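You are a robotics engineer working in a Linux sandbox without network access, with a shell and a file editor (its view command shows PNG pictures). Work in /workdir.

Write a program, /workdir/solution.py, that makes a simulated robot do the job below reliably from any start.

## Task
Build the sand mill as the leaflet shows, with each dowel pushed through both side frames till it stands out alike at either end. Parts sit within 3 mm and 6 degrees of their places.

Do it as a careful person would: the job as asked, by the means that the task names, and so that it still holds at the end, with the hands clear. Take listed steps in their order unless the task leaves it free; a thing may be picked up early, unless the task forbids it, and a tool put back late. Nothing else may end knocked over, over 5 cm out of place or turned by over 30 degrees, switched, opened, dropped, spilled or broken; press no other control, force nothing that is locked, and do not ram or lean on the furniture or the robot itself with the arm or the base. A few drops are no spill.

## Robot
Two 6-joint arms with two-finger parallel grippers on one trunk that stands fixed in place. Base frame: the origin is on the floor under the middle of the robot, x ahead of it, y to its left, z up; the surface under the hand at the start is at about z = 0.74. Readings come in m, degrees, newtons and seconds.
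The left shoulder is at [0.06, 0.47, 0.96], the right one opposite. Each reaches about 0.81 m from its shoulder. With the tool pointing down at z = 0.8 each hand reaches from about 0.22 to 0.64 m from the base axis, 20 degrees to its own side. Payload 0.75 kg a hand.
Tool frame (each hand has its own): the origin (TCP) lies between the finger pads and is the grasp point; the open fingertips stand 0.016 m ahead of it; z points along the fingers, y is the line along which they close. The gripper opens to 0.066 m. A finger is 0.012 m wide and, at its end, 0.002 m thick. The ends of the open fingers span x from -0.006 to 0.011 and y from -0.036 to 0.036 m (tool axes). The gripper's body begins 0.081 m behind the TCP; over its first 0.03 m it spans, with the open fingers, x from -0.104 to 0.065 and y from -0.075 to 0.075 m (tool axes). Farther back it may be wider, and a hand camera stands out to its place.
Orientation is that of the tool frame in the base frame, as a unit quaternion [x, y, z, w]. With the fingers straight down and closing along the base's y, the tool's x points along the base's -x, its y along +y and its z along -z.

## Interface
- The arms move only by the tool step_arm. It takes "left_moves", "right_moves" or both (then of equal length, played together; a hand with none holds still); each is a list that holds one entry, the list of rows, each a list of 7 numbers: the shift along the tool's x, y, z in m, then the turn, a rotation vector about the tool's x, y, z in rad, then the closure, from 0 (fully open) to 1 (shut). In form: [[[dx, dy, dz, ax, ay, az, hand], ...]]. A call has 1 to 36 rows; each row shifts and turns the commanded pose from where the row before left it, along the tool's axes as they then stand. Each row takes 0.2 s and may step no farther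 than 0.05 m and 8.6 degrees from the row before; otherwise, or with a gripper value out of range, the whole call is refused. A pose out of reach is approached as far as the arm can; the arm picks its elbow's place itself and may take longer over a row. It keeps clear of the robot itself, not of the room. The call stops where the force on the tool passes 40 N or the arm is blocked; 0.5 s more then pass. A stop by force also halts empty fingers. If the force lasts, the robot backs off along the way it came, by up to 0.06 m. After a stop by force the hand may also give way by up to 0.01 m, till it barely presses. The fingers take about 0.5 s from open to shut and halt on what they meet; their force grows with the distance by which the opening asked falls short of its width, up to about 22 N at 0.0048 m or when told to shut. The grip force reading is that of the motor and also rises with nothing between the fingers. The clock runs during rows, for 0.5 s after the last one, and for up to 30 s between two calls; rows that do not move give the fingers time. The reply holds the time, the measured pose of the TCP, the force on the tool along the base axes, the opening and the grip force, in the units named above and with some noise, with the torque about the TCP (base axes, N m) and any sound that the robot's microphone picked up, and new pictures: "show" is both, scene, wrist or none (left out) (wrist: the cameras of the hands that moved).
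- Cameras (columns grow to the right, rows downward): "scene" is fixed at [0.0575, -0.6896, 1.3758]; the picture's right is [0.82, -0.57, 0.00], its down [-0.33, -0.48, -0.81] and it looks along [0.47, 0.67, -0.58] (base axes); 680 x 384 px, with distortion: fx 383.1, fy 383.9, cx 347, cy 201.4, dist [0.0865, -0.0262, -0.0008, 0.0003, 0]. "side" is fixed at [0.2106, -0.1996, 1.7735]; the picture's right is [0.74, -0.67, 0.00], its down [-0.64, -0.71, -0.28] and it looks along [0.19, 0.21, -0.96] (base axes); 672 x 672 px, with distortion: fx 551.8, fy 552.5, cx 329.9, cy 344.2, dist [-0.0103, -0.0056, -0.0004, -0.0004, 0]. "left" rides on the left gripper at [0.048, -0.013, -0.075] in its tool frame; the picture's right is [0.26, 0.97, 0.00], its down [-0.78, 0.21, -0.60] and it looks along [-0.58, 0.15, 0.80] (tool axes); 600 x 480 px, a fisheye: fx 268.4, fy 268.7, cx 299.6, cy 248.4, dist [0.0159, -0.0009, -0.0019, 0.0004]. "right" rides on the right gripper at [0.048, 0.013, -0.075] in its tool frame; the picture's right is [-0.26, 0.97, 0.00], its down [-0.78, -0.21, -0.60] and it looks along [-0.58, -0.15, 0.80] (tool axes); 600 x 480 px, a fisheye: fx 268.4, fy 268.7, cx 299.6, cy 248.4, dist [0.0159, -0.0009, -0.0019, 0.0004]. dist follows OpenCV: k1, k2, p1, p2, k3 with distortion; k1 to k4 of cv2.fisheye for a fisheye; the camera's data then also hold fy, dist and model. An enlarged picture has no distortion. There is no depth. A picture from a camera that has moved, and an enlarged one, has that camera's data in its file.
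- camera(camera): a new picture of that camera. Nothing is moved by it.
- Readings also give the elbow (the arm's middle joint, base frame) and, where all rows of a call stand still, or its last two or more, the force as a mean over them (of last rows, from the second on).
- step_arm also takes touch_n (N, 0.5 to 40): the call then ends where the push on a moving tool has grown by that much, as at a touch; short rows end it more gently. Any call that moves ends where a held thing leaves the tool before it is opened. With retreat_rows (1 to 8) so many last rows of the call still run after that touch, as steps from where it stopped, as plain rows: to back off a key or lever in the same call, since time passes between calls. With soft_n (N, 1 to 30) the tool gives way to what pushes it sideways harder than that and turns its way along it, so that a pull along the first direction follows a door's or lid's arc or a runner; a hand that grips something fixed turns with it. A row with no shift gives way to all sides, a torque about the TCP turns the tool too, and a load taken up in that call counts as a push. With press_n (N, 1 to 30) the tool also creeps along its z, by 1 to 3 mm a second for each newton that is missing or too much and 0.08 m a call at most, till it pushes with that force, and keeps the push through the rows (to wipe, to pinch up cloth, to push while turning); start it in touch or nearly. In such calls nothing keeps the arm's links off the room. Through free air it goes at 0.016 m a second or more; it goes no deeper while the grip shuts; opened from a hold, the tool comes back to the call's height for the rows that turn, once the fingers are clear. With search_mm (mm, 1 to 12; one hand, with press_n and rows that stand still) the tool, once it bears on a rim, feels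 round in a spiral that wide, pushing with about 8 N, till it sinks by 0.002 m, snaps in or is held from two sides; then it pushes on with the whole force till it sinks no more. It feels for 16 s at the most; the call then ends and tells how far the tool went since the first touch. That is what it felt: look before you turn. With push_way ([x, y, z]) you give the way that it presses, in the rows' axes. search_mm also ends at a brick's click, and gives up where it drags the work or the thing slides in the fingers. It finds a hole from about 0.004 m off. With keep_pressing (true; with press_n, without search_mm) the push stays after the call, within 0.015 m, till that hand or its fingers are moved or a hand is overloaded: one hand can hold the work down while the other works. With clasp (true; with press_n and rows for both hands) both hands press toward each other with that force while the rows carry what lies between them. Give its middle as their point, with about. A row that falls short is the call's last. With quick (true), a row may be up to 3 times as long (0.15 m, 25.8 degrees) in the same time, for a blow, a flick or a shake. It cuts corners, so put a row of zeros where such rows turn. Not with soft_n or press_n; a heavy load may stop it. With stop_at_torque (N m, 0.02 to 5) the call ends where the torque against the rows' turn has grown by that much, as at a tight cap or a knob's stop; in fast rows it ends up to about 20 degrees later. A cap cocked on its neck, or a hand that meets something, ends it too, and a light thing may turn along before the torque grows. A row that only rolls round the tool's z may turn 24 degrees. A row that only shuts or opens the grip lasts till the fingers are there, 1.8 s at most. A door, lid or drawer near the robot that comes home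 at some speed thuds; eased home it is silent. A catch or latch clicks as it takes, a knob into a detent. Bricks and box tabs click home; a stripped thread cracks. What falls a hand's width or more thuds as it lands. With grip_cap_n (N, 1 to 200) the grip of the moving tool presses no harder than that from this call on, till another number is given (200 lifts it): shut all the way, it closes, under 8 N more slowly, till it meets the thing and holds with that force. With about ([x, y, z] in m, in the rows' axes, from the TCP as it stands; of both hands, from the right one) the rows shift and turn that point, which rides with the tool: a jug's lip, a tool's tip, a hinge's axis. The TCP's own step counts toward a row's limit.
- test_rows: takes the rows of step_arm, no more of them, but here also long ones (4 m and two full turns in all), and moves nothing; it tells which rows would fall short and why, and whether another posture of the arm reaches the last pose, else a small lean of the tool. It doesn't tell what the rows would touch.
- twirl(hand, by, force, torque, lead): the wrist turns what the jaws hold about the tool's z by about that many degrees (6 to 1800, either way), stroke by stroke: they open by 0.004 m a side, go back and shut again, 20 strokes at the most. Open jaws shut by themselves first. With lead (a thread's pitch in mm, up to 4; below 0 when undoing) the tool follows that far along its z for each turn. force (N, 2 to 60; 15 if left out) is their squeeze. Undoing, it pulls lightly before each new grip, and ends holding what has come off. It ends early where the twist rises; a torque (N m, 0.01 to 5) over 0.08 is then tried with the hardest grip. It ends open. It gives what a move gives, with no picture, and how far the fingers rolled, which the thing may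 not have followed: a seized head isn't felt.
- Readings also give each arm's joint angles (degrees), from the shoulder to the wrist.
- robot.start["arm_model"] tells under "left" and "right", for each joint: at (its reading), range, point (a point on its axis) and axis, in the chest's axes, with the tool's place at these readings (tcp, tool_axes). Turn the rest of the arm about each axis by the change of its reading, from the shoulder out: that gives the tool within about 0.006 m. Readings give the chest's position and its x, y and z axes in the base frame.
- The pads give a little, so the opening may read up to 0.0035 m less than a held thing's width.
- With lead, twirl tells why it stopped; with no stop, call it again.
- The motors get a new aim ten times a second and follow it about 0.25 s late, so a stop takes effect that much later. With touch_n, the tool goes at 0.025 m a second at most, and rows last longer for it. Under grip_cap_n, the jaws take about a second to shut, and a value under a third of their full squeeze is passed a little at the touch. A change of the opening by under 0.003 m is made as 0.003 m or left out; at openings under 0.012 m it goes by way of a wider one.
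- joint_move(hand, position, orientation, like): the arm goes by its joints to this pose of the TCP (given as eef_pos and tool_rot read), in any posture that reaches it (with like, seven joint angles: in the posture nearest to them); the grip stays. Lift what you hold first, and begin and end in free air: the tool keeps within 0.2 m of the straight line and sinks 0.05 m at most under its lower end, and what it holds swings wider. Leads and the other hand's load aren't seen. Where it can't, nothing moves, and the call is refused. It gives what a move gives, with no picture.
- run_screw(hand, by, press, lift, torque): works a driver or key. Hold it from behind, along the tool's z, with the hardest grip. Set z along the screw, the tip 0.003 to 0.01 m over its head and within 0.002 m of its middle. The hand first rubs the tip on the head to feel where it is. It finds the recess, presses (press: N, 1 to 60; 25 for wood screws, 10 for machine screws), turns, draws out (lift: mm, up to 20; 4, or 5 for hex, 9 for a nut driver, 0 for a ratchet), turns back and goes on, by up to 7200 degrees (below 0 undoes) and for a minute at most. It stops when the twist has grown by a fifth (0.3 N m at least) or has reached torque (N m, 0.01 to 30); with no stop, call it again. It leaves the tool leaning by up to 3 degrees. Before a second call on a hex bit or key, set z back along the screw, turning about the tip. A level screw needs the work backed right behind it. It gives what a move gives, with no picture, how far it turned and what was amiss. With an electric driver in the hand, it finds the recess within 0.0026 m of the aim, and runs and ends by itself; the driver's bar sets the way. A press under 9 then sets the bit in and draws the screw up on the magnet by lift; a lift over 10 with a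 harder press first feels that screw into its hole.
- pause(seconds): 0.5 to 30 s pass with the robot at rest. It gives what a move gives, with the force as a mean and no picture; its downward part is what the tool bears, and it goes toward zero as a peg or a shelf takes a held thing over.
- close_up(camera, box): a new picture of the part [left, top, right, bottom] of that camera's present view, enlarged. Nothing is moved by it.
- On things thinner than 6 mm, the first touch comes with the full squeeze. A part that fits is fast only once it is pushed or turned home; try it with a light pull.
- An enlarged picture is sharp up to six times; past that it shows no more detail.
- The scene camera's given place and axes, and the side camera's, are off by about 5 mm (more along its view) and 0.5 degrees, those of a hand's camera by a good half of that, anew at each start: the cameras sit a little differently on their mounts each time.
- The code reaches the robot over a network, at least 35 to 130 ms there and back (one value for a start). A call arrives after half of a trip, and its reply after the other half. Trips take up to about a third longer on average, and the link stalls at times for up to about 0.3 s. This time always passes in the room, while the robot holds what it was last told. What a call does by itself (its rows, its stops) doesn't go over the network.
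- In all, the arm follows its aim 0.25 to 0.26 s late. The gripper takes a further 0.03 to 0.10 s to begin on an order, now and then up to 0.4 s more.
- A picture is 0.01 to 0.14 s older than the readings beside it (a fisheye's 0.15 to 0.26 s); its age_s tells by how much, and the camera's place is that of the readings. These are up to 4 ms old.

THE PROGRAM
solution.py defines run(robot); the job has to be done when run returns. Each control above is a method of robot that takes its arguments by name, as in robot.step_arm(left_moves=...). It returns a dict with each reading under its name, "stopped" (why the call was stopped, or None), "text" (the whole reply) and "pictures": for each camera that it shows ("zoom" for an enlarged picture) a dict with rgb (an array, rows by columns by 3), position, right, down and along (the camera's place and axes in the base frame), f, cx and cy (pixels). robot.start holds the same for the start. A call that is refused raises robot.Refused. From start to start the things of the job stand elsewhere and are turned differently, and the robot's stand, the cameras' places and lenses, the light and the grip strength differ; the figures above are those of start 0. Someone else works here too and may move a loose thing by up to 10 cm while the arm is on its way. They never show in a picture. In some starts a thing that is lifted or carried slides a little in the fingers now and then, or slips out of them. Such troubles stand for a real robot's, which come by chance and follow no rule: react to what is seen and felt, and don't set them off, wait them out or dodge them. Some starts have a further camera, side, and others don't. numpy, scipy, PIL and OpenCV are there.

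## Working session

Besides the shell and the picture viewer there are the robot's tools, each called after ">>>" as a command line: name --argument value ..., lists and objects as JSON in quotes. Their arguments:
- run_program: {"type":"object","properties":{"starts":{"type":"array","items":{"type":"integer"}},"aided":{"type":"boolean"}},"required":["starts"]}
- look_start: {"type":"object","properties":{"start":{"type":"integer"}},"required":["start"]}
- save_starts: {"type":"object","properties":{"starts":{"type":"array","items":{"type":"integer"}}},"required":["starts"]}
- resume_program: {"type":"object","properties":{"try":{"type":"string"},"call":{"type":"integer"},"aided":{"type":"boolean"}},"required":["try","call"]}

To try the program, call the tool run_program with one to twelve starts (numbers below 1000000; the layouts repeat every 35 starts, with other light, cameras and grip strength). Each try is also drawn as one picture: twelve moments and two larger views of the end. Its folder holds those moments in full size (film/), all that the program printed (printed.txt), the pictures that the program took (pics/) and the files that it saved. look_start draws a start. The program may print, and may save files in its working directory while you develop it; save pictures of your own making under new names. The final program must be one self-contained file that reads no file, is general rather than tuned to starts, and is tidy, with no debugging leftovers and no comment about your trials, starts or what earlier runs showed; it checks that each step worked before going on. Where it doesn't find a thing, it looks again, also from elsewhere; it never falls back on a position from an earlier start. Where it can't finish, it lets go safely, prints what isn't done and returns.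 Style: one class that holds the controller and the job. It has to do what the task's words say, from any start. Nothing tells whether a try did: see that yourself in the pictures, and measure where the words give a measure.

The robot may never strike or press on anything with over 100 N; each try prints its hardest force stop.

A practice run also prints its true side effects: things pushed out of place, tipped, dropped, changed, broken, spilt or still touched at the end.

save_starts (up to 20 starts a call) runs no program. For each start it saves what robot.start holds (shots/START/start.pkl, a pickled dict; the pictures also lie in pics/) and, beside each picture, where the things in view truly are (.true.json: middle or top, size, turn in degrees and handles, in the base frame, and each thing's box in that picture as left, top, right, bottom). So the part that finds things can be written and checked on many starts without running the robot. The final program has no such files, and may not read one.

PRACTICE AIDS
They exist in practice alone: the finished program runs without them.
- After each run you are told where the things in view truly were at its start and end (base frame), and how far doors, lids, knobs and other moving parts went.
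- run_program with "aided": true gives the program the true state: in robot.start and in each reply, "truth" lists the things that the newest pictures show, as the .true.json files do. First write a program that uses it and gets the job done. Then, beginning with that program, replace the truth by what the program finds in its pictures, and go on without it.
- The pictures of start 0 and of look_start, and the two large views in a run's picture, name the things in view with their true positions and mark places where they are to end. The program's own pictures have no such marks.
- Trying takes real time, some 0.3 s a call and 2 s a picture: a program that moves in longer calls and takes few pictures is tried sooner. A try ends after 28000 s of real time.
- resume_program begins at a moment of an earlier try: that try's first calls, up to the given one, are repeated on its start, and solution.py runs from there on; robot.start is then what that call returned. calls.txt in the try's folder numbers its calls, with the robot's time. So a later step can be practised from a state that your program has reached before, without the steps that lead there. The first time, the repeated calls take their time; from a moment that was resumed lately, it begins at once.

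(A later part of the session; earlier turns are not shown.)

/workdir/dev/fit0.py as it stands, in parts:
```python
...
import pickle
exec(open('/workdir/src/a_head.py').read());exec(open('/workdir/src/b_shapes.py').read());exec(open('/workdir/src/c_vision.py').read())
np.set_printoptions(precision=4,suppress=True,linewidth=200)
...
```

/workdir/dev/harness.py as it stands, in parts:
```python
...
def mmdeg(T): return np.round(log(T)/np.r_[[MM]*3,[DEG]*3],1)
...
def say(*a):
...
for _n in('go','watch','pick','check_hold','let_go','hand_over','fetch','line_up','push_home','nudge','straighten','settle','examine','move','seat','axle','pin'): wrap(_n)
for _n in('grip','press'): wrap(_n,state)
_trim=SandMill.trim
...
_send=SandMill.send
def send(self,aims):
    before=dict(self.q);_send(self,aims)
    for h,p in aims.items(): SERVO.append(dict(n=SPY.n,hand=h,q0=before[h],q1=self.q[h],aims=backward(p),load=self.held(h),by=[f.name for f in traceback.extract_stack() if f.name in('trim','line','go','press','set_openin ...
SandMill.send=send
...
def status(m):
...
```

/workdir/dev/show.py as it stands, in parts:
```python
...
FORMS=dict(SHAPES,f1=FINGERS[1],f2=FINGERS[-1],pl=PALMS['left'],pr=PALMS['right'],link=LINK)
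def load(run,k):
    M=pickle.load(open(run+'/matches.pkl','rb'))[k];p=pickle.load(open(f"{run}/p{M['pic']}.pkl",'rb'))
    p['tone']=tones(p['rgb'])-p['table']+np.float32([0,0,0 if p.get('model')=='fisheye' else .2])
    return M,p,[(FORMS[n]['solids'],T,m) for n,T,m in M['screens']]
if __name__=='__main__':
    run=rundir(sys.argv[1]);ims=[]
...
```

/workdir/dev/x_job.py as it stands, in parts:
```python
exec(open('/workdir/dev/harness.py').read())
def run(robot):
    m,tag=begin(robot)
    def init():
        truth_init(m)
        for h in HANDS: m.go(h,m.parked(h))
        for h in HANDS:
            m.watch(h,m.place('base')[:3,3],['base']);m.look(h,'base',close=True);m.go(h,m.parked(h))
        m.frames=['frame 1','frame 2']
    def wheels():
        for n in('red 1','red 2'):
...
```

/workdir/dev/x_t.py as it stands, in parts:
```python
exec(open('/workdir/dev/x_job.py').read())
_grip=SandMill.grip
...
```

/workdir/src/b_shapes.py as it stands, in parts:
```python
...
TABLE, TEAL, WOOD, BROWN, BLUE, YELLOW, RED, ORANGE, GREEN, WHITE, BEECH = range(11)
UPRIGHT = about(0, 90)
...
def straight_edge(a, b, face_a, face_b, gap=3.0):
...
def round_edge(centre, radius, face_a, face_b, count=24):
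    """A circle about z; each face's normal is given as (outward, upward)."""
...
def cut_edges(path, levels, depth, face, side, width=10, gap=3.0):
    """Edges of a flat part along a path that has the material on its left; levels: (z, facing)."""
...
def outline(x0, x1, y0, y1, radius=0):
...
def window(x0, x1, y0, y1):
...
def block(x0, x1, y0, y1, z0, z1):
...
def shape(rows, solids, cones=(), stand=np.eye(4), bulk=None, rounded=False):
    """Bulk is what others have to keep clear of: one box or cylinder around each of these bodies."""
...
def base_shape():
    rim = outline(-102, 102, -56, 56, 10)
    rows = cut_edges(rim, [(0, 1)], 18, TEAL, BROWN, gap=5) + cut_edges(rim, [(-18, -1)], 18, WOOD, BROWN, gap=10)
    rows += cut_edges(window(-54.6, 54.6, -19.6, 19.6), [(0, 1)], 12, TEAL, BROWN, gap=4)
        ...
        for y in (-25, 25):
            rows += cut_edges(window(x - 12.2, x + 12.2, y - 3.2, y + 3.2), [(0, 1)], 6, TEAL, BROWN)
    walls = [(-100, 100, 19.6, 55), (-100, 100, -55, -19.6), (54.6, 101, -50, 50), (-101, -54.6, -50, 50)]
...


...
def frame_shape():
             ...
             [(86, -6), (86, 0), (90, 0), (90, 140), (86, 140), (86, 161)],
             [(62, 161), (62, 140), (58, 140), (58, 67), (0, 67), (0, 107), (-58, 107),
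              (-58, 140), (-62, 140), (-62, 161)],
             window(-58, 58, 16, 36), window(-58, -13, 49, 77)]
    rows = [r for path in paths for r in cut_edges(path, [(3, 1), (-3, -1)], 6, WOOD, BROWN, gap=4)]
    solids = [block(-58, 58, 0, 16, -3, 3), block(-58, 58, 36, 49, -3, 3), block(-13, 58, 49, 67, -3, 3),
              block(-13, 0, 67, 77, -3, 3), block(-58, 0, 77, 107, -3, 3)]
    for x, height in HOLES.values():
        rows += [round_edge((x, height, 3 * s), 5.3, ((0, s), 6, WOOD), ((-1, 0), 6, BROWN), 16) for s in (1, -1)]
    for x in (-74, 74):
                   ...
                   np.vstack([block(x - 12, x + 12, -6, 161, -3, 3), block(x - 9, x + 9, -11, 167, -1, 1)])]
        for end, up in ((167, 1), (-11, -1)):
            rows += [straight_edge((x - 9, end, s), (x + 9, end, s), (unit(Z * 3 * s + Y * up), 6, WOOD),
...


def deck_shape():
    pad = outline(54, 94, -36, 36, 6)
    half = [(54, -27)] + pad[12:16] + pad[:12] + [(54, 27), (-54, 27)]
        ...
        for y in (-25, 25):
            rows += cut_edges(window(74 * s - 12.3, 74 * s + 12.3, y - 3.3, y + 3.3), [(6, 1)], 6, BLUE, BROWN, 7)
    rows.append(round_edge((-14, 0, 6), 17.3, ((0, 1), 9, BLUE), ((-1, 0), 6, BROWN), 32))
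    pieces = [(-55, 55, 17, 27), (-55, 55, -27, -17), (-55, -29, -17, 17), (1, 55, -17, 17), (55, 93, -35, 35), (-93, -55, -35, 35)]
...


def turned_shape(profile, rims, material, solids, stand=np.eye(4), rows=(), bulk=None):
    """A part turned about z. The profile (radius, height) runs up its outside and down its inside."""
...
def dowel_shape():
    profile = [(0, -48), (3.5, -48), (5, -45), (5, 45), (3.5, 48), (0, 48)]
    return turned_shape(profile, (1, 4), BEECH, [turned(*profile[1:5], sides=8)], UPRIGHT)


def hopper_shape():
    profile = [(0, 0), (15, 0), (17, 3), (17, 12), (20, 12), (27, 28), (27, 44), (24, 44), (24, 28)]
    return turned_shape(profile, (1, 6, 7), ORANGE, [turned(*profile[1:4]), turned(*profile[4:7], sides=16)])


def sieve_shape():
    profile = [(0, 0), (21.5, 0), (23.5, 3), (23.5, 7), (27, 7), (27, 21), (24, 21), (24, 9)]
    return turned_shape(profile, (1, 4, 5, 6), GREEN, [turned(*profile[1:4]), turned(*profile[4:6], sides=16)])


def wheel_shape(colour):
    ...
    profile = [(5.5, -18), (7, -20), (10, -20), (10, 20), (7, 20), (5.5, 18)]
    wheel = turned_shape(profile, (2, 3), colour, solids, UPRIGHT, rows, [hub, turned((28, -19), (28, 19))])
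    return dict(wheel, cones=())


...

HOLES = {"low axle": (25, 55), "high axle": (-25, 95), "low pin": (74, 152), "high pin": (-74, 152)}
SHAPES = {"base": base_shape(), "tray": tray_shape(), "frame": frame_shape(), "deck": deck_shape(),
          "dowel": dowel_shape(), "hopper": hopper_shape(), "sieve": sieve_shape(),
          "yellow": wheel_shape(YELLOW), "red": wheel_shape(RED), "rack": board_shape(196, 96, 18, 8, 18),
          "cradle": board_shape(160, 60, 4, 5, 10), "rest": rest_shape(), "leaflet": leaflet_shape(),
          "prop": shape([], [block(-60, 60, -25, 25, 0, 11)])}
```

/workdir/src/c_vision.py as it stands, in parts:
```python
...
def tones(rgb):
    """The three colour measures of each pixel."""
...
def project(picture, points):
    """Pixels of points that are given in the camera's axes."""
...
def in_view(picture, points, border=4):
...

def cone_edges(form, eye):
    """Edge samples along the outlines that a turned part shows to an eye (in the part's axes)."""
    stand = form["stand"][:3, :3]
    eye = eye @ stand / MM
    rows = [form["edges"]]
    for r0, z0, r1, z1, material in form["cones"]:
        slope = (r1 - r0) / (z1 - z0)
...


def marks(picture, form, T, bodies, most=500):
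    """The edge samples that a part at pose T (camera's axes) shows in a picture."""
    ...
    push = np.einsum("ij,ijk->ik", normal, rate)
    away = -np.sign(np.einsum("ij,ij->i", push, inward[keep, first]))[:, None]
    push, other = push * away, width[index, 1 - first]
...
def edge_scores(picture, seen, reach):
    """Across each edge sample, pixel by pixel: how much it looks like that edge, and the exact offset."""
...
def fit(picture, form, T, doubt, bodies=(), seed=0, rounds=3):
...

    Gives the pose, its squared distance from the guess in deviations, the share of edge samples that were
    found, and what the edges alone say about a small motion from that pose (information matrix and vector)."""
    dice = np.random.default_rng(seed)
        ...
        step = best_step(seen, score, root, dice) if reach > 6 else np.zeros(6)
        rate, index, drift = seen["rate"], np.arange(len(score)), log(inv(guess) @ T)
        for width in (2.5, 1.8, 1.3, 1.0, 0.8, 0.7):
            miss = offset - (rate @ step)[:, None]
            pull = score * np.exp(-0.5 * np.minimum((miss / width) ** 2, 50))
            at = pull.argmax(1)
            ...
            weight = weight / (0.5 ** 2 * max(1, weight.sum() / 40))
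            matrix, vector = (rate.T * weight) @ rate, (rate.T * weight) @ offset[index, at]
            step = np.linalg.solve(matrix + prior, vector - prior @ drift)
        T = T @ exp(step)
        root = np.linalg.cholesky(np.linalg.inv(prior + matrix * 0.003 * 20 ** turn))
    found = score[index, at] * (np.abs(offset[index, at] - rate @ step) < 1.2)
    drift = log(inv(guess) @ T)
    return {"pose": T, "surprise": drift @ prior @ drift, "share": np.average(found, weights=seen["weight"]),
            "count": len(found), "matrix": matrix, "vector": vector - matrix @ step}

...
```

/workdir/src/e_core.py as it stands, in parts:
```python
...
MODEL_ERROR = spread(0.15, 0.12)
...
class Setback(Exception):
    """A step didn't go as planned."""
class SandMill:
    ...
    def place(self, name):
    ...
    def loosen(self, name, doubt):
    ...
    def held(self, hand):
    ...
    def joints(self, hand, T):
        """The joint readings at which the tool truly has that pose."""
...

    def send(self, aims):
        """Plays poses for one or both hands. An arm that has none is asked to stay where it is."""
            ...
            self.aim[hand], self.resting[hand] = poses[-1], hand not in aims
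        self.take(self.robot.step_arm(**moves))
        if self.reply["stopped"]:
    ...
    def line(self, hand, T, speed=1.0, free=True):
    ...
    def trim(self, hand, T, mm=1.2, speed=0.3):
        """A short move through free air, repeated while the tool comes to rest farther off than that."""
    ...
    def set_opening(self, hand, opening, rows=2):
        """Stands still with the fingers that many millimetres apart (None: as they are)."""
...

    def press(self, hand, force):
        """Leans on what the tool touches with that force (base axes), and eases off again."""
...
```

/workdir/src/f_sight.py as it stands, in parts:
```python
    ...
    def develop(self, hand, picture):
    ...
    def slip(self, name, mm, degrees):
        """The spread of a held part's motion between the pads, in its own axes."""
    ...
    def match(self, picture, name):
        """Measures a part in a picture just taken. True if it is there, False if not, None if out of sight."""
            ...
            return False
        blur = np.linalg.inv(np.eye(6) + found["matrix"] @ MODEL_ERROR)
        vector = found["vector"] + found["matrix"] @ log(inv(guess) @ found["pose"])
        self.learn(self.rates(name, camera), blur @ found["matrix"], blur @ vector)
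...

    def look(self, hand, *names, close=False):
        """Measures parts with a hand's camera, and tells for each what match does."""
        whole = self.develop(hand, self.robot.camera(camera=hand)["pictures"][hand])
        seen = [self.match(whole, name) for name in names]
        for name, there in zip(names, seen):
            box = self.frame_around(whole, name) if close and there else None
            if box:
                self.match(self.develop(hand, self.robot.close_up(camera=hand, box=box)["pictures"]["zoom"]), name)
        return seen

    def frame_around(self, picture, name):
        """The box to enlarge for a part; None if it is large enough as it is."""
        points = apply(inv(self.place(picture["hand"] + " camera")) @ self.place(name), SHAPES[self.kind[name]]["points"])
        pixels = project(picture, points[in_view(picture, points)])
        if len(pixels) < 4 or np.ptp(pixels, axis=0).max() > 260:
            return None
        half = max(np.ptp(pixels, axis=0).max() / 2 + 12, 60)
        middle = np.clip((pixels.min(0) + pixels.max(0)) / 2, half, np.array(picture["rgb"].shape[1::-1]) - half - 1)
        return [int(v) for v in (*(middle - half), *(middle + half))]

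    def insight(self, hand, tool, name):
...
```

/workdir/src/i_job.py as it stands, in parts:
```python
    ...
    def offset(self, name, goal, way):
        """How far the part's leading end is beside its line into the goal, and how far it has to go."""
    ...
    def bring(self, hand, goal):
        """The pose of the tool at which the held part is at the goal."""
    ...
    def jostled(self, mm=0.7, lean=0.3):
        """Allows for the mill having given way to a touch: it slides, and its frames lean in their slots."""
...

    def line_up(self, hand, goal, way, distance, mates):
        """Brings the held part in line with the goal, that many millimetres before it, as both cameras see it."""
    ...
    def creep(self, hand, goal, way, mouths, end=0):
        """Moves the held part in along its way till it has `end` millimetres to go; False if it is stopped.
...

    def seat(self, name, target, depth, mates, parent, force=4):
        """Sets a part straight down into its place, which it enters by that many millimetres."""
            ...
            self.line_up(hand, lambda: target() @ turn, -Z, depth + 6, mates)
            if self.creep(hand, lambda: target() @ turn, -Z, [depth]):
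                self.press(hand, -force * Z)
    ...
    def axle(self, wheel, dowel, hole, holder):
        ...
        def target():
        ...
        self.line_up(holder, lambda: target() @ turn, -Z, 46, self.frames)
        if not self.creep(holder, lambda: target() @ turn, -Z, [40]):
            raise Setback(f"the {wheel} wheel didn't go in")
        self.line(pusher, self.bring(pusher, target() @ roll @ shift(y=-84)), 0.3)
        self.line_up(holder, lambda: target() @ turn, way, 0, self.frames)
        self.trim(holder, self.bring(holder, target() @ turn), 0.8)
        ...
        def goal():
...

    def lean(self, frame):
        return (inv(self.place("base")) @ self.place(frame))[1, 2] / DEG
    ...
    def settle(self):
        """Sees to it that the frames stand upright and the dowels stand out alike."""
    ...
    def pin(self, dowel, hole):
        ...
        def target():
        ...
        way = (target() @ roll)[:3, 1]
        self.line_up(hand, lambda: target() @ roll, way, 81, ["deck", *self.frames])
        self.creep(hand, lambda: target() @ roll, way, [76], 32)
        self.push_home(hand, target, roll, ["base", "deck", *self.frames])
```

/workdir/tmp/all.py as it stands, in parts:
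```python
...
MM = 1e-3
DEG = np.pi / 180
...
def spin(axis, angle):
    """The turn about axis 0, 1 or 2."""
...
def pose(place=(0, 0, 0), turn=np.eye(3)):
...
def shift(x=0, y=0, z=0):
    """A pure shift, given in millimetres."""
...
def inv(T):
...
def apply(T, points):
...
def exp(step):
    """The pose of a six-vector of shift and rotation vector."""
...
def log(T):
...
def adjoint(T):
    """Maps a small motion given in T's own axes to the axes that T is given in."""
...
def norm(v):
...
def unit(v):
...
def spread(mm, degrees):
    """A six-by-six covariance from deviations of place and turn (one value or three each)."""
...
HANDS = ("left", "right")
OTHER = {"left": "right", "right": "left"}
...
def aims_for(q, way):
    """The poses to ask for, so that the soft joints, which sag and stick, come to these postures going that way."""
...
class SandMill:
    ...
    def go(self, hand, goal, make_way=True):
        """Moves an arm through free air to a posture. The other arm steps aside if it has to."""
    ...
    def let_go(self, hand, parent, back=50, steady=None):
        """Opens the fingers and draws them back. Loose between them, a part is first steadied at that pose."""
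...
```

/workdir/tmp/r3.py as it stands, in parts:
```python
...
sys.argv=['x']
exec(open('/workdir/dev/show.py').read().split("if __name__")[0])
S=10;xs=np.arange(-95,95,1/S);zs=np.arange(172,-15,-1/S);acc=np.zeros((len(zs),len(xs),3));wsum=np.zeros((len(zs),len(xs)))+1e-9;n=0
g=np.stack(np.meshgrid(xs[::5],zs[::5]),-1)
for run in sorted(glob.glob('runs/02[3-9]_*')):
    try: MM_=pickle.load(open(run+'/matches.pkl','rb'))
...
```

View /workdir/tmp/a.png

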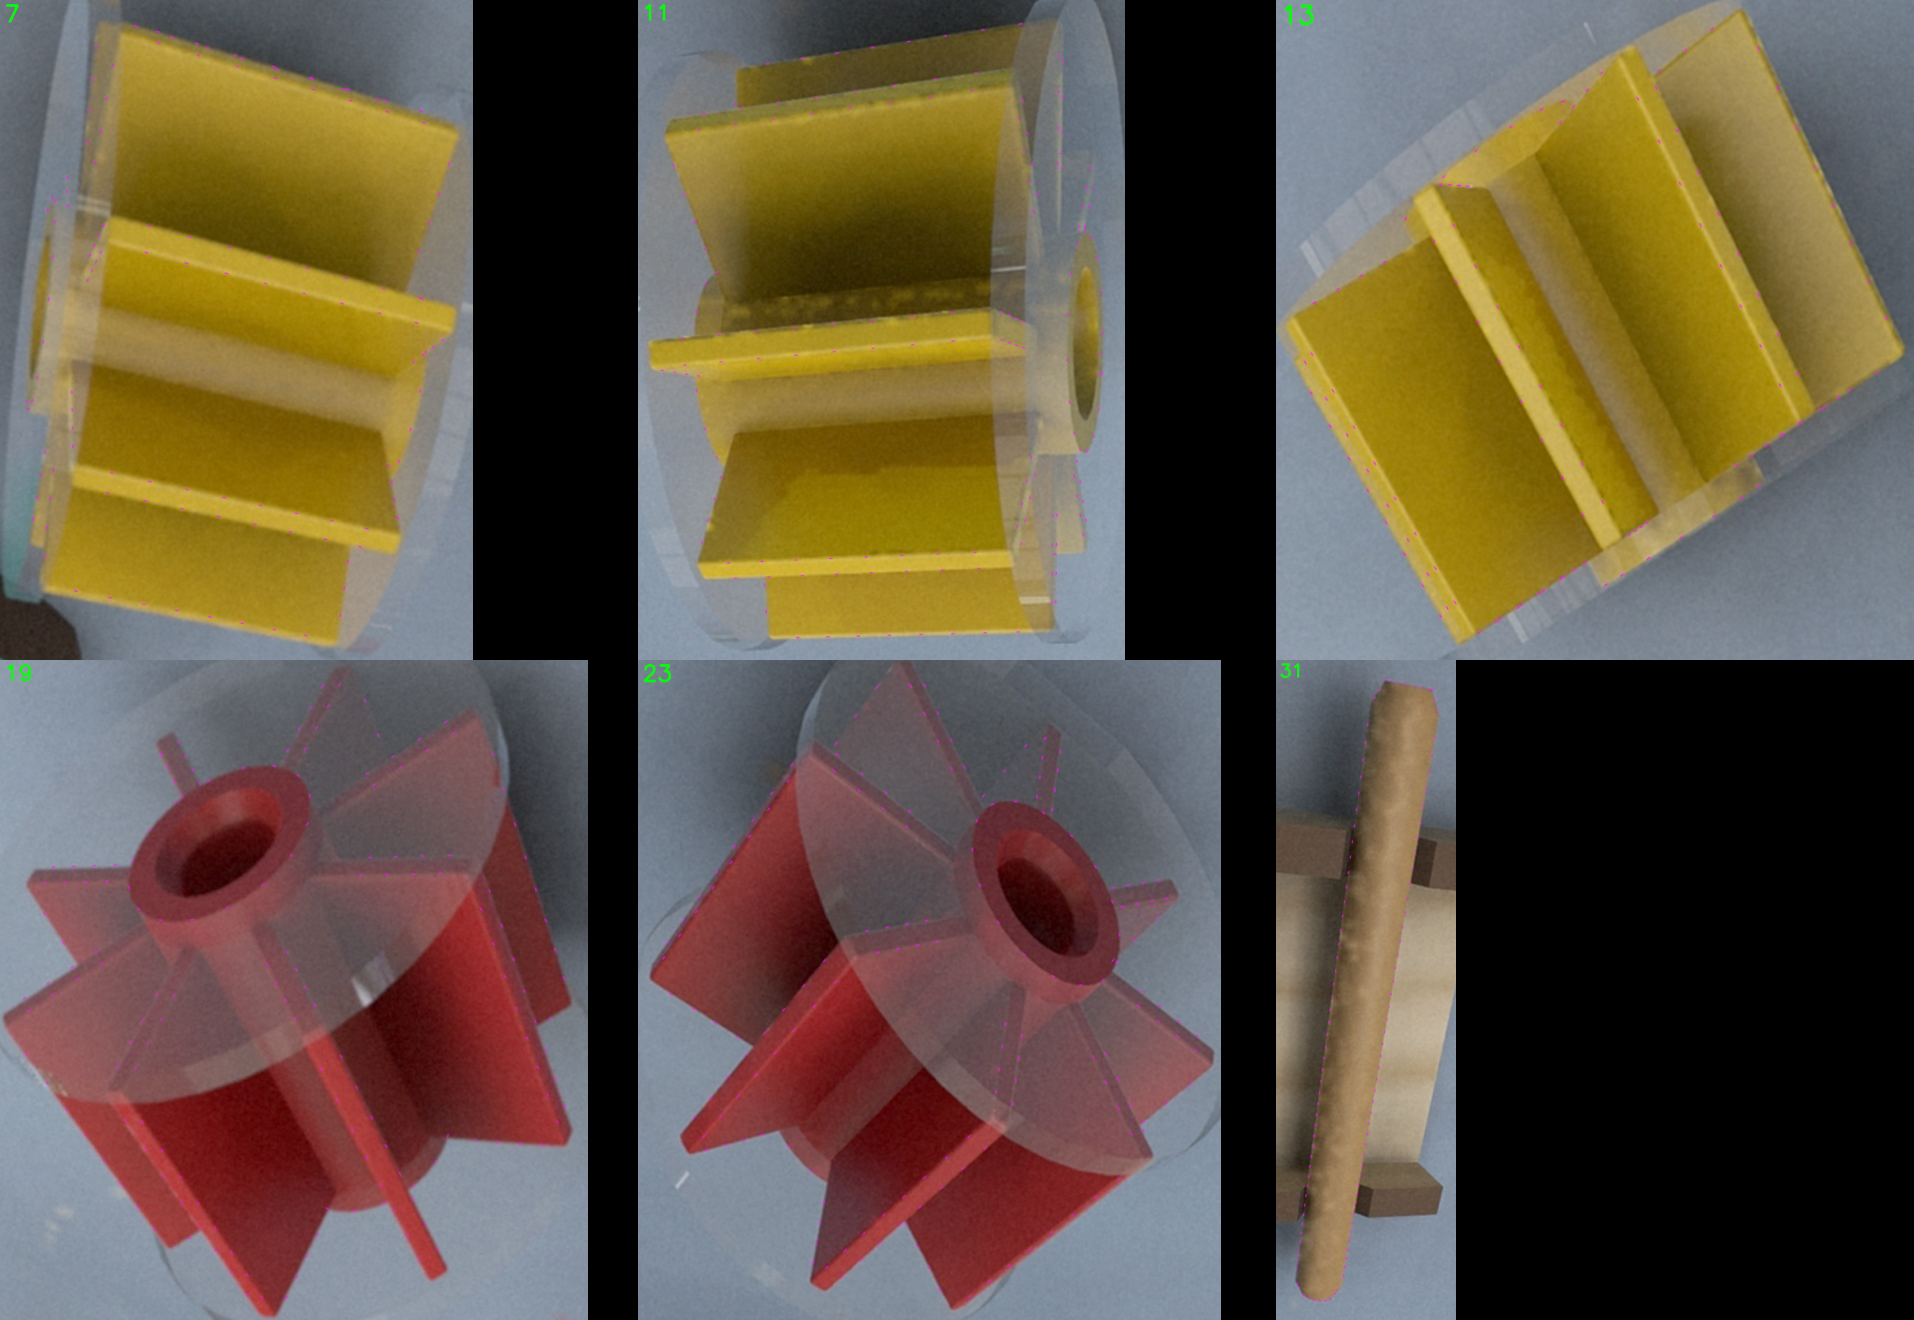

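```bash
cd /workdir && python3 - <<'EOF'
import re
s=open('src/c_vision.py').read()
s=s.replace('''def cone_edges(form, eye):
    """Edge samples along the outlines that a turned part shows to an eye (in the part's axes)."""
    stand = form["stand"][:3, :3]
    eye = eye @ stand / MM
    rows = [form["edges"]]
''','''def refracted(points, eye, pane):
    """Where points inside a wheel seem to be, for an eye that looks through one of its clear discs."""
    inner, thick, radius = pane
    side, sight = np.sign(eye[1]), unit(eye - points)
    cosine = np.maximum(side * sight[:, 1], 1e-6)
    crossing = points + sight * ((inner - side * points[:, 1]) / cosine)[:, None]
    through = (norm(crossing[:, ::2]) < radius) & (side * points[:, 1] < inner + thick / 2) & (abs(eye[1]) > inner)
    return points + np.outer(through * thick * (1 - cosine / np.sqrt(1.25 + cosine ** 2)), side * Y)


def apparent_edges(form, eye):
    """A part's edge samples for an eye (in the part's axes), with the outlines of its turned faces."""
    if "pane" in form:
        return np.c_[refracted(form["edges"][:, :3], eye, form["pane"]), form["edges"][:, 3:]]
    stand = form["stand"][:3, :3]
    eye = eye @ stand / MM
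    rows = [form["edges"]]
''').replace("cone_edges(form, eye)","apparent_edges(form, eye)")
open('src/c_vision.py','w').write(s)
s=open('src/b_shapes.py').read()
s=s.replace("return dict(wheel, cones=())","return dict(wheel, pane=np.array([17, 2, 28]) * MM)")
open('src/b_shapes.py','w').write(s)
EOF
cat > dev/cal.py <<'EOF'
import sys
ARGS=sys.argv[1:];sys.argv=['x']
exec(open('/workdir/dev/show.py').read().split("if __name__")[0])
def frame_p(P):
    g=type('o',(),P)
    paths = [[(-g.to, g.tz), (-g.to, g.sh), (-90, g.sh), (-90, 0), (-g.to, 0), (-g.to, g.bz)],[(-g.ti, g.bz), (-g.ti, 0), (g.ti, 0), (g.ti, g.bz)],
             [(g.to, g.bz), (g.to, 0), (90, 0), (90, g.sh), (g.to, g.sh), (g.to, g.tz)],
             [(g.ti, g.tz), (g.ti, g.sh), (g.pi, g.sh), (g.pi, g.z1), (g.xs, g.z1), (g.xs, g.z2), (-g.pi, g.z2),(-g.pi, g.sh), (-g.ti, g.sh), (-g.ti, g.tz)],
             window(-g.pi, g.pi, g.w0, g.w1), window(-g.pi, g.wx, g.w2, g.w3)]
    rows = [r for path in paths for r in cut_edges(path, [(g.t, 1), (-g.t, -1)], 6, WOOD, BROWN, gap=4.13)]
    for x,h in((g.lx,g.lz),(g.hx,g.hz),(g.px,g.pz),(-g.px,g.pz)):
        rows += [round_edge((x, h, g.t * s), g.r, ((0, s), 6, WOOD), ((-1, 0), 6, BROWN), 16) for s in (1, -1)]
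    for x in (-74, 74):
        for end, up in ((g.top, 1), (g.bot, -1)):
            rows += [straight_edge((x - 9, end, s*g.tt), (x + 9, end, s*g.tt), (unit(Z * 3 * s + Y * up), 6, WOOD),(Y * up, 2, WOOD),3.1) for s in (1, -1)]
    return rows,(),UPRIGHT
def lathe(profile,rims,material,stand=np.eye(4),rows=()):
    faces = [((z1 - z0, r0 - r1), np.hypot(r1 - r0, z1 - z0), material) for (r0, z0), (r1, z1) in zip(profile, profile[1:])]
    rows = list(rows) + [round_edge((0, 0, profile[k][1]), profile[k][0], faces[k - 1], faces[k],32) for k in rims]
    return rows,[(*a, *b, material) for a, b in zip(profile, profile[1:]) if b[1] > a[1] + 2],stand
def wheel_p(P,colour):
    g=type('o',(),P);rows=[]
    for k in range(8):
        out, across = spin(2, 45 * k * DEG)[:, :2].T
        for s in (1, -1):
            flank, tip = (across * s, 15, colour), (out, 2, colour)
            inner, outer = 13 * out + g.t * s * across, g.R * out + g.t * s * across
            rows.append(straight_edge(outer - 17 * Z, outer + 17 * Z, flank, tip, 4.1))
            rows += [straight_edge(inner + g.w * e * Z, outer + g.w * e * Z, flank, (e * Z, 2, colour), 4) for e in (1, -1)]
    return lathe([(5.5,-18),(g.rc,-g.h),(g.rh,-g.h),(g.rh,g.h),(g.rc,g.h),(5.5,18)],(1,2,3,4),colour,UPRIGHT,rows)
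def dowel_p(P):
    g=type('o',(),P);return lathe([(0,-g.L),(g.re,-g.L),(g.r,-g.c),(g.r,g.c),(g.re,g.L),(0,g.L)],(1,4),BEECH,UPRIGHT)
def hopper_p(P):
    g=type('o',(),P);return lathe([(0,0),(g.r0,0),(g.r1,g.z1),(g.r1,12),(g.r2,g.z2),(27,g.z3),(27,44),(g.ri,44),(g.ri,28)],(1,6,7),ORANGE)
def sieve_p(P):
    g=type('o',(),P);return lathe([(0,0),(g.r0,0),(g.r1,g.z1),(g.r1,7),(27,g.z2),(27,21),(g.ri,21),(g.ri,9)],(1,4,5,6),GREEN)
def deck_p(P):
    g=type('o',(),P);pad = outline(g.x0, 94, -g.Y, g.Y, g.rad)
    half = [(g.x0, -g.y)] + pad[12:16] + pad[:12] + [(g.x0, g.y), (-g.x0, g.y)];rows=[]
    for s in (1, -1):
        path = [(s * x, s * y) for x, y in half]
        rows += cut_edges(path, [(6, 1)], 6, BLUE, BROWN, gap=4.1) + cut_edges(path, [(g.b, -1)], 6, WOOD, BROWN, gap=8.1)
        for y in (-g.sy, g.sy): rows += cut_edges(window(g.sx * s - g.sl, g.sx * s + g.sl, y - g.sw, y + g.sw), [(6, 1)], 6, BLUE, BROWN, 7)
    rows.append(round_edge((g.hx, 0, 6), g.hr, ((0, 1), 9, BLUE), ((-1, 0), 6, BROWN), 32))
    return rows,(),np.eye(4)
def base_p(P):
    g=type('o',(),P);rim = outline(-102, 102, -g.Y, g.Y, g.rad)
    rows = cut_edges(rim, [(0, 1)], 18, TEAL, BROWN, gap=5.1) + cut_edges(rim, [(g.b, -1)], 18, WOOD, BROWN, gap=10.1)
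    rows += cut_edges(window(-g.px, g.px, -g.py, g.py), [(0, 1)], 12, TEAL, BROWN, gap=4)
    for x in (-g.sx, g.sx):
        for y in (-g.sy, g.sy): rows += cut_edges(window(x - g.sl, x + g.sl, y - g.sw, y + g.sw), [(0, 1)], 6, TEAL, BROWN)
    return rows,(),np.eye(4)
def tray_p(P):
    g=type('o',(),P);rim = outline(-54, 54, -g.Y, g.Y)
    rows = cut_edges(rim, [(g.h, 1)], 26, WHITE, WHITE, width=2.5,gap=3.1) + cut_edges(rim, [(0, -1)], 26, WHITE, WHITE, gap=6.1)
    rows += cut_edges(window(-g.xi, g.xi, -g.yi, g.yi), [(g.h, 1)], 24, WHITE, WHITE, width=2.5, gap=5.1)
    rows += [straight_edge((x, y, 0), (x, y, 27), (X * np.sign(x), 30, WHITE), (Y * np.sign(y), 30, WHITE)) for x, y in rim[:4]]
    return rows,(),np.eye(4)
W=dict(R=27.7,t=1.1,w=17,rh=10,h=20,rc=7)
MODELS={'frame':(frame_p,dict(to=86,ti=62,tz=161,bz=-6,sh=141,pi=58,z1=67,z2=107,xs=-1.4,w0=16.4,w1=36.3,w2=48.8,w3=76.5,wx=-14,t=3,lx=24.3,lz=54.5,hx=-25.7,hz=95,px=74,pz=152.4,r=5.3,top=168,bot=-10.5,tt=1)),
 'yellow':(lambda P:wheel_p(P,YELLOW),W),'red':(lambda P:wheel_p(P,RED),W),'dowel':(dowel_p,dict(L=48,re=3.5,r=5,c=45.2)),
 'hopper':(hopper_p,dict(r0=15,r1=17,z1=3.2,r2=20,z2=12.01,z3=28.2,ri=24)),'sieve':(sieve_p,dict(r0=21.5,r1=23.5,z1=3.2,z2=7.2,ri=24)),
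 'deck':(deck_p,dict(x0=54,Y=36,y=27,rad=6,b=0,sx=74,sy=25,sl=12.3,sw=3.3,hx=-14,hr=17.3)),
 'base':(base_p,dict(Y=56,rad=10,b=-18,px=54.6,py=19.6,sx=74,sy=25,sl=12.2,sw=3.2)),'tray':(tray_p,dict(Y=19,h=26.5,xi=51.4,yi=16.4))}
def form_of(kind,P):
    rows,cones,stand=MODELS[kind][0](P);e=np.vstack(rows)
    for f in(0,3,6,11): e[:,f:f+3]=e[:,f:f+3]@stand[:3,:3].T
    e[:,[0,1,2,9,14]]*=MM
    return dict(SHAPES[kind],edges=e,cones=cones)
def data(kind,most=70):
    D=[]
    for run in sorted(glob.glob('runs/02[3-9]_*')+glob.glob('runs/03*_*')):
        try: A=pickle.load(open(run+'/matches.pkl','rb'))
        except Exception: continue
        for M in A:
            if M['out'] and M['kind']==kind: D.append((run,M))
    out=[]
    for run,M in D:
        p=pickle.load(open(f"{run}/p{M['pic']}.pkl",'rb'));out.append((p['f']/norm(apply(M['pose'],SHAPES[kind]['points'].mean(0)))*np.random.uniform(.5,1)*(2 if '030' in run else 1),run,M))
    out.sort(key=lambda o:-o[0]);D=[]
    for _,run,M in out[:most]:
        p=pickle.load(open(f"{run}/p{M['pic']}.pkl",'rb'));p['tone']=tones(p['rgb'])-p['table']+np.float32([0,0,0 if p.get('model')=='fisheye' else .2])
        D.append([p,M['pose'],[(FORMS[n]['solids'],T,m) for n,T,m in M['screens']],M['doubt']])
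    return D
for kind in ARGS:
    P=dict(MODELS[kind][1]);K=list(P);D=data(kind);bias=0
    for it in range(6):
        F=form_of(kind,P);dF=[form_of(kind,P|{k:P[k]+1e-3}) for k in K];H=np.eye(len(K)+1)/1**2;g=np.zeros(len(K)+1);back=[];res=[]
        for d in D:
            p,T,scr,doubt=d;s=marks(p,F,T,scr,10000)
            if s is None: continue
            eye=inv(T)[:3,3];E=apparent_edges(F,eye)[:,:3];idx=np.array([np.flatnonzero((E==x).all(1))[0] for x in s['point']])
            cols=[]
            for f in dF:
                E2=apparent_edges(f,eye)[:,:3];cols.append(np.clip(np.einsum('ij,ij->i',(E2-E)[idx]/1e-3,s['rate'][:,:3]),-30,30) if E2.shape==E.shape else np.zeros(len(idx)))
            B=np.c_[np.array(cols).T,np.ones(len(idx))];A=s['rate'];reach=8
            sc,off=edge_scores(p,s,reach);off=off-bias;wd=max(.7,(3,2,1.5,1,.8,.7)[it]);pull=sc*np.exp(-.5*(off/wd)**2);at=pull.argmax(1);i=np.arange(len(at))
            w=pull[i,at]*s['weight']/.25/max(1,(pull[i,at]).sum()/100);r=off[i,at];res.append(r[sc[i,at]*(np.abs(r)<2.5)>.4])
            Aa=np.linalg.inv((A.T*w)@A+np.linalg.inv(doubt*4));AB=(A.T*w)@B;Ar=(A.T*w)@r
            H+=(B.T*w)@B-AB.T@Aa@AB;g+=(B.T*w)@r-AB.T@Aa@Ar;back.append((d,Aa,AB,Ar))
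        x=np.linalg.solve(H,g);bias+=x[-1]
        for k,v in zip(K,x): P[k]+=v
        for d,Aa,AB,Ar in back: d[1]=d[1]@exp(Aa@(Ar-AB@x))
    sd=np.sqrt(np.diag(np.linalg.inv(H)))
    print(kind,len(D),'res %.2f bias %.2f'%(np.concatenate(res).std(),bias),' '.join(f'{k}={P[k]:.2f}'+(f'(±{e:.1f})' if e>.08 else '') for k,e in zip(K,sd)))
EOF
python3 dev/cal.py frame yellow red dowel hopper sieve deck base tray
```

```text
frame 70 res 0.42 bias 0.01 to=86.03 ti=61.93 tz=161.00(±1.0) bz=-6.00(±1.0) sh=140.42(±0.1) pi=57.94 z1=66.22 z2=106.36 xs=-1.98 w0=16.17 w1=36.07 w2=48.29 w3=76.19 wx=-14.01 t=2.96 lx=23.85 lz=54.24 hx=-25.97 hz=94.29 px=73.99 pz=152.03 r=5.15 top=167.50 bot=-12.49(±0.2) tt=1.24
yellow 70 res 0.64 bias -0.28 R=27.81 t=1.16 w=17.01 rh=9.98 h=20.17 rc=6.92
red 38 res 0.74 bias -0.00 R=27.71 t=1.15 w=16.84 rh=9.97 h=20.05 rc=6.92
dowel 70 res 0.43 bias -0.27 L=47.97 re=3.38 r=5.07 c=45.46
hopper 8 res 0.43 bias 0.05 r0=15.95(±0.1) r1=16.96 z1=1.61(±1.0) r2=20.17(±0.4) z2=11.92(±0.9) z3=27.95 ri=23.92
sieve 14 res 0.51 bias -0.03 r0=22.11(±0.1) r1=23.35(±0.6) z1=2.17(±0.9) z2=6.86 ri=23.94
deck 11 res 0.34 bias 0.03 x0=53.92 Y=35.99 y=27.00 rad=5.16(±0.1) b=0.10 sx=73.95 sy=24.96 sl=12.21 sw=3.27 hx=-13.96 hr=17.18
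base 70 res 0.19 bias 0.04 Y=55.99 rad=10.11 b=-17.68 px=54.54 py=19.58 sx=73.98 sy=24.96 sl=12.10 sw=3.07
tray 14 res 0.47 bias -0.12 Y=18.91 h=26.29 xi=51.38 yi=16.35
```

```bash
cd /workdir && python3 - <<'EOF'
def sub(f,*pairs):
    s=open(f).read()
    for a,b in zip(pairs[::2],pairs[1::2]):
        assert a in s,(f,a)
        s=s.replace(a,b)
    open(f,'w').write(s)
open('dev/sub.py','w').write('''def sub(f,*pairs):
    s=open(f).read()
    for a,b in zip(pairs[::2],pairs[1::2]):
        assert a in s,(f,a)
        s=s.replace(a,b)
    open(f,'w').write(s)
def cut(f,a,b,new):
    s=open(f).read();i=s.index(a);j=s.index(b,i) if b else len(s)
    open(f,'w').write(s[:i]+new+s[j:])
''')
sub('src/b_shapes.py',
'''[(62, 161), (62, 140), (58, 140), (58, 67), (0, 67), (0, 107), (-58, 107),''','''[(62, 161), (62, 140), (58, 140), (58, 66), (-2, 66), (-2, 106), (-58, 106),''',
'window(-58, -13, 49, 77)','window(-58, -14, 48, 76)',
'''block(-58, 58, 36, 49, -3, 3), block(-13, 58, 49, 67, -3, 3),
              block(-13, 0, 67, 77, -3, 3), block(-58, 0, 77, 107, -3, 3)]''','''block(-58, 58, 36, 48, -3, 3), block(-14, 58, 48, 66, -3, 3),
              block(-14, -2, 66, 76, -3, 3), block(-58, -2, 76, 106, -3, 3)]''',
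'3 * s), 5.3,','3 * s), 5.15,',
'((167, 1), (-11, -1))','((167.2, 1), (-11.5, -1))',
'{"low axle": (25, 55), "high axle": (-25, 95), "low pin": (74, 152), "high pin": (-74, 152)}','{"low axle": (24, 54), "high axle": (-26, 94), "low pin": (74, 151.8), "high pin": (-74, 151.8)}',
'x - 12.2, x + 12.2, y - 3.2, y + 3.2','x - 12.15, x + 12.15, y - 3.15, y + 3.15',
'pad = outline(54, 94, -36, 36, 6)','pad = outline(54, 94, -36, 36, 5)',
'74 * s - 12.3, 74 * s + 12.3, y - 3.3, y + 3.3','74 * s - 12.2, 74 * s + 12.2, y - 3.2, y + 3.2','6), 17.3,','6), 17.2,',
'[(0, -48), (3.5, -48), (5, -45), (5, 45), (3.5, 48), (0, 48)]','[(0, -48), (3.4, -48), (5, -45.4), (5, 45.4), (3.4, 48), (0, 48)]',
'(0, 0), (15, 0), (17, 3), (17, 12)','(0, 0), (16, 0), (17, 2), (17, 12)',
'(0, 0), (21.5, 0), (23.5, 3), (23.5, 7)','(0, 0), (22.1, 0), (23.7, 2.5), (23.7, 7)',
'turned_shape(profile, (2, 3), colour','turned_shape(profile, (1, 2, 3, 4), colour')
sub('src/c_vision.py',
'''    Gives the pose, its squared distance from the guess in deviations, the share of edge samples that were
    found, and what the edges alone say about a small motion from that pose (information matrix and vector)."""''',
'''    Gives the pose, its squared distance from the guess in deviations, the share of edge samples that were found
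    and their middle, and what they alone say about a small motion from that pose (information matrix and vector).
    Blur may shift all edges outward or inward alike; that shift is fitted too."""''',
'''        rate, index, drift = seen["rate"], np.arange(len(score)), log(inv(guess) @ T)
        for width in (2.5, 1.8, 1.3, 1.0, 0.8, 0.7):
            miss = offset - (rate @ step)[:, None]
''','''        rate, index, drift, bias = seen["rate"], np.arange(len(score)), log(inv(guess) @ T), 0.0
        for width in (2.5, 1.8, 1.3, 1.0, 0.8, 0.7):
            miss = offset - bias - (rate @ step)[:, None]
''',
'''            matrix, vector = (rate.T * weight) @ rate, (rate.T * weight) @ offset[index, at]
            step = np.linalg.solve(matrix + prior, vector - prior @ drift)
''','''            common = weight / (weight.sum() + 1 / 0.3 ** 2)
            weighted = (rate - common @ rate).T * weight
            matrix, vector = weighted @ rate, weighted @ offset[index, at]
            step = np.linalg.solve(matrix + prior, vector - prior @ drift)
            bias = common @ (offset[index, at] - rate @ step)
''',
'np.abs(offset[index, at] - rate @ step) < 1.2','np.abs(offset[index, at] - bias - rate @ step) < 1.2',
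'''"count": len(found), "matrix"''','''"count": len(found), "middle": seen["point"].mean(0), "matrix"''')
sub('src/f_sight.py',
'''        blur = np.linalg.inv(np.eye(6) + found["matrix"] @ MODEL_ERROR)
''','''        sight, change = np.r_[inv(guess)[:3, 3] - found["middle"], 0, 0, 0], adjoint(pose(found["middle"]))
        error = change @ (spread(0.1, 0.1) + 0.003 ** 2 * np.outer(sight, sight)) @ change.T
        blur = np.linalg.inv(np.eye(6) + found["matrix"] @ error)
''',
'''    def look(self, hand, *names, close=False):
        """Measures parts with a hand's camera, and tells for each what match does."""
        whole = self.develop(hand, self.robot.camera(camera=hand)["pictures"][hand])
        seen = [self.match(whole, name) for name in names]
        for name, there in zip(names, seen):
            box = self.frame_around(whole, name) if close and there else None
            if box:
                self.match(self.develop(hand, self.robot.close_up(camera=hand, box=box)["pictures"]["zoom"]), name)
        return seen

    def frame_around(self, picture, name):
        """The box to enlarge for a part; None if it is large enough as it is."""
        points = apply(inv(self.place(picture["hand"] + " camera")) @ self.place(name), SHAPES[self.kind[name]]["points"])
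        pixels = project(picture, points[in_view(picture, points)])
        if len(pixels) < 4 or np.ptp(pixels, axis=0).max() > 260:
            return None
        half = max(np.ptp(pixels, axis=0).max() / 2 + 12, 60)
        middle = np.clip((pixels.min(0) + pixels.max(0)) / 2, half, np.array(picture["rgb"].shape[1::-1]) - half - 1)
        return [int(v) for v in (*(middle - half), *(middle + half))]
''','''    def look(self, hand, *names, close=False, at=None):
        """Measures parts with a hand's camera, and tells for each what match does.
        Then it looks closer at each of them, or at all around one point."""
        for arm in HANDS:
            self.loosen(arm, spread(0.1, 0.03))
        whole = self.develop(hand, self.robot.camera(camera=hand)["pictures"][hand])
        seen = [self.match(whole, name) for name in names]
        found = [name for name, there in zip(names, seen) if there]
        for name in found if close else ():
            self.look_closer(hand, apply(self.place(name), SHAPES[self.kind[name]]["points"]), [name])
        if at is not None and found:
            self.look_closer(hand, at + 0.03 * np.vstack([np.eye(3), -np.eye(3)]), found)
        return seen

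    def look_closer(self, hand, points, names):
        """Measures parts in an enlarged picture of these points, unless they are large enough as they are."""
        lens, points = self.lens[hand], apply(inv(self.place(hand + " camera")), points)
        pixels = project(lens, points[in_view(lens, points)])
        if len(pixels) < 4 or np.ptp(pixels, axis=0).max() > 260:
            return
        half = max(np.ptp(pixels, axis=0).max() / 2 + 12, 60)
        middle = np.clip((pixels.min(0) + pixels.max(0)) / 2, half, np.array(lens["rgb"].shape[1::-1]) - half - 1)
        box = [int(v) for v in (*(middle - half), *(middle + half))]
        picture = self.develop(hand, self.robot.close_up(camera=hand, box=box)["pictures"]["zoom"])
        for name in names:
            self.match(picture, name)
''')
sub('src/e_core.py','def send(self, aims):','def send(self, aims, **options):','self.robot.step_arm(**moves)','self.robot.step_arm(**moves, **options)',
'''    def press(self, hand, force):''','''    def play(self, paths):
        """Runs one or both hands through a few poses that lie close together, one a row."""
        aims = {}
        for hand, tools in paths.items():
            q = np.vstack([self.q[hand], self.joints(hand, tools)])
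            if not np.abs(np.diff(q, axis=0)).max() < 6 * DEG:
                raise Setback("a small move leads out of reach")
            aims[hand] = aims_for(q[1:], np.clip(np.diff(q, axis=0) / (0.05 * DEG), -1, 1))[[*range(len(tools)), -1]]
        self.send(aims)

    def limit_grip(self, hand, newtons):
        """Held lightly, a part can turn between the pads and follow the hole that it is pushed into."""
        if not self.resting[OTHER[hand]]:
            self.set_opening(OTHER[hand], None, 1)
        self.send({hand: np.repeat(aims_for(self.q[hand][None], 0), 2, 0)}, grip_cap_n=newtons)

    def press(self, hand, force):''')
sub('dev/harness.py','def send(self,aims):','def send(self,aims,**k):','_send(self,aims)','_send(self,aims,**k)',"'press','set_opening','send')","'press','set_opening','send','play')","for _n in('grip','press')","for _n in('grip','press','limit_grip')")
EOF
python3 - <<'EOF'
import sys;sys.path.insert(0,'/workdir/dev');from sub import *
f='/workdir/src/i_job.py'
cut(f,'    def line_up(','    def seat(','''    def line_up(self, hand, goal, way, distance, mates, mouth=None):
        """Brings the held part in line with the goal, that many millimetres before it, as both cameras see it."""
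        name = self.held(hand)
        for _ in range(4):
            self.line(hand, self.bring(hand, pose(-distance * MM * way) @ goal()), 0.3)
            self.loosen(name, self.slip(name, 0.5, 1))
            before = self.offset(name, goal(), way)[0]
            if not any([self.look(eye, *mates, name, at=mouth)[-1] for eye in (OTHER[hand], hand)]):
                raise Setback(f"the {name} has slipped")
            say('   lined up',before,self.offset(name, goal(), way))
            if self.offset(name, goal(), way)[0] < 1.5:
                return

    def lower(self, hand, goal, depth):
        """Lowers the held part to the goal; False if it is stopped. Around the mouth, which lies so many
        millimetres above the goal, it advances in small steps, and it enters only in line."""
        name, stalls, waits = self.held(hand), 0, 0
        aside, left = self.offset(name, goal(), -Z)
        least = left
        while left > 1.2 and stalls < 3:
            wait = depth - 1 < left < depth + 6 and aside > 1.0 and waits < 6
            step = max(0, left - 14, min(left - 3, depth + 3) if left > depth - 4 else 0)
            to_go = max(left, depth + 2) if wait else step - 2 * stalls
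            self.line(hand, self.bring(hand, shift(z=to_go) @ goal()), 0.12, to_go > depth - 2 and not stalls)
            aside, left = self.offset(name, goal(), -Z)
            waits, stalls, least = waits + wait, 0 if wait or least - left > 1 else stalls + 1, min(least, left)
            say('   lower %.1f -> %.1f aside %.1f'%(to_go,left,aside),self.reply[hand+'_ft_force'])
        return left < 3

    def feed(self, hand, goal, mates, end):
        """Pushes the held dowel on, a little at a time, till it has `end` millimetres to go.
        Where it gets no farther, it circles as it goes, and so does a wheel in the other hand."""
        name, other, way = self.held(hand), OTHER[hand], goal()[:3, 1]
        left, stalls = self.offset(name, goal(), way)[1], 0
        wheel = self.held(other)
        seat = wheel and inv(goal()) @ self.place(wheel) * (1 - np.outer([1, 0, 1, 0], [0, 0, 0, 1]))
        while left > end:
            if stalls > 7:
                raise Setback(f"the {name} doesn't go through")
            before, radius = left, (0, 1.2, 1.8, 0)[stalls % 4]
            if stalls % 4 == 3:
                self.line_up(hand, goal, way, left + 5, mates)
            for _ in range(3):
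                left = self.offset(name, goal(), way)[1]
                if left < end - 1:
                    break
                share = np.linspace(0, 1, 8 if radius else 3)[1:]
                x, z = radius * np.array([np.sin(7 * share), np.cos(7 * share)]) * (share < 1)
                paths = {hand: self.bring(hand, goal() @ shift(x, 3 * share - left, z))}
                if wheel and radius:
                    paths[other] = self.bring(other, goal() @ shift(z, 0, x) @ seat)
                self.play(paths)
                say('   feed r%.1f'%radius,mmdeg(inv(goal())@self.place(name)),self.reply[hand+'_ft_force'],self.reply[other+'_ft_force'])
            self.jostled(1, 2)
            for part in filter(None, (name, wheel)):
                self.loosen(part, self.slip(part, 0.5, 2))
            for eye in (other, hand):
                self.look(eye, *mates, name, *filter(None, [wheel]))
            left = self.offset(name, goal(), way)[1]
            say('   FED',mmdeg(inv(goal())@self.place(name)),'lean',[round(self.lean(f),1) for f in self.frames],'base',mmdeg(self.place('base'))[[0,1,5]],wheel and mmdeg(inv(goal())@self.place(wheel))[:3])
            stalls = stalls + 1 if left > before - 3 else 0

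''')
sub(f,'self.creep(hand, lambda: target() @ turn, -Z, [depth])','self.lower(hand, lambda: target() @ turn, depth)',
'self.creep(holder, lambda: target() @ turn, -Z, [40])','self.lower(holder, lambda: target() @ turn, 40)')
cut(f,'        self.line_up(holder, lambda: target() @ turn, way, 0,','    def lean(','''        self.line_up(holder, lambda: target() @ turn, way, 0, self.frames, target()[:3, 3])
        self.trim(holder, self.bring(holder, target() @ turn), 0.7)
        for hand in HANDS:
            self.limit_grip(hand, 4)
        self.line_up(pusher, lambda: target() @ roll, way, 80, self.frames, target()[:3, 3] - 0.028 * way)
        self.feed(pusher, lambda: target() @ roll, ["base", *self.frames], 50)
        self.let_go(holder, "base", 70)
        self.limit_grip(holder, 200)
        self.loosen(wheel, spread((1, 2, 1), (1, 15, 1)))
        self.fitted[wheel] = target
        self.push_home(pusher, target, roll, ["base", *self.frames])

    def push_home(self, hand, target, roll, mates):
        """Pushes a dowel on till its tip is through the far frame, and lets go of it."""
        name = self.held(hand)
        self.feed(hand, lambda: target() @ roll, mates, END)
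        status(self)
        self.let_go(hand, "base", 25)
        self.limit_grip(hand, 200)
        self.fitted[name] = target
        self.jostled(0.7, 2)
        self.loosen(name, spread((0.3, 1.5, 0.3), 0.5))
        self.settle()

''')
sub(f,'''        self.line_up(hand, lambda: target() @ roll, way, 81, ["deck", *self.frames])
        self.creep(hand, lambda: target() @ roll, way, [76], 32)
''','''        self.limit_grip(hand, 4)
        self.line_up(hand, lambda: target() @ roll, way, 80, ["deck", *self.frames], target()[:3, 3] - 0.028 * way)
''')
sub('/workdir/dev/x_job.py','def run(robot):','END=3\ndef run(robot):')
EOF
cd /workdir; python3 dev/build.py dev/x_job.py
```

```text
1753 lines
```

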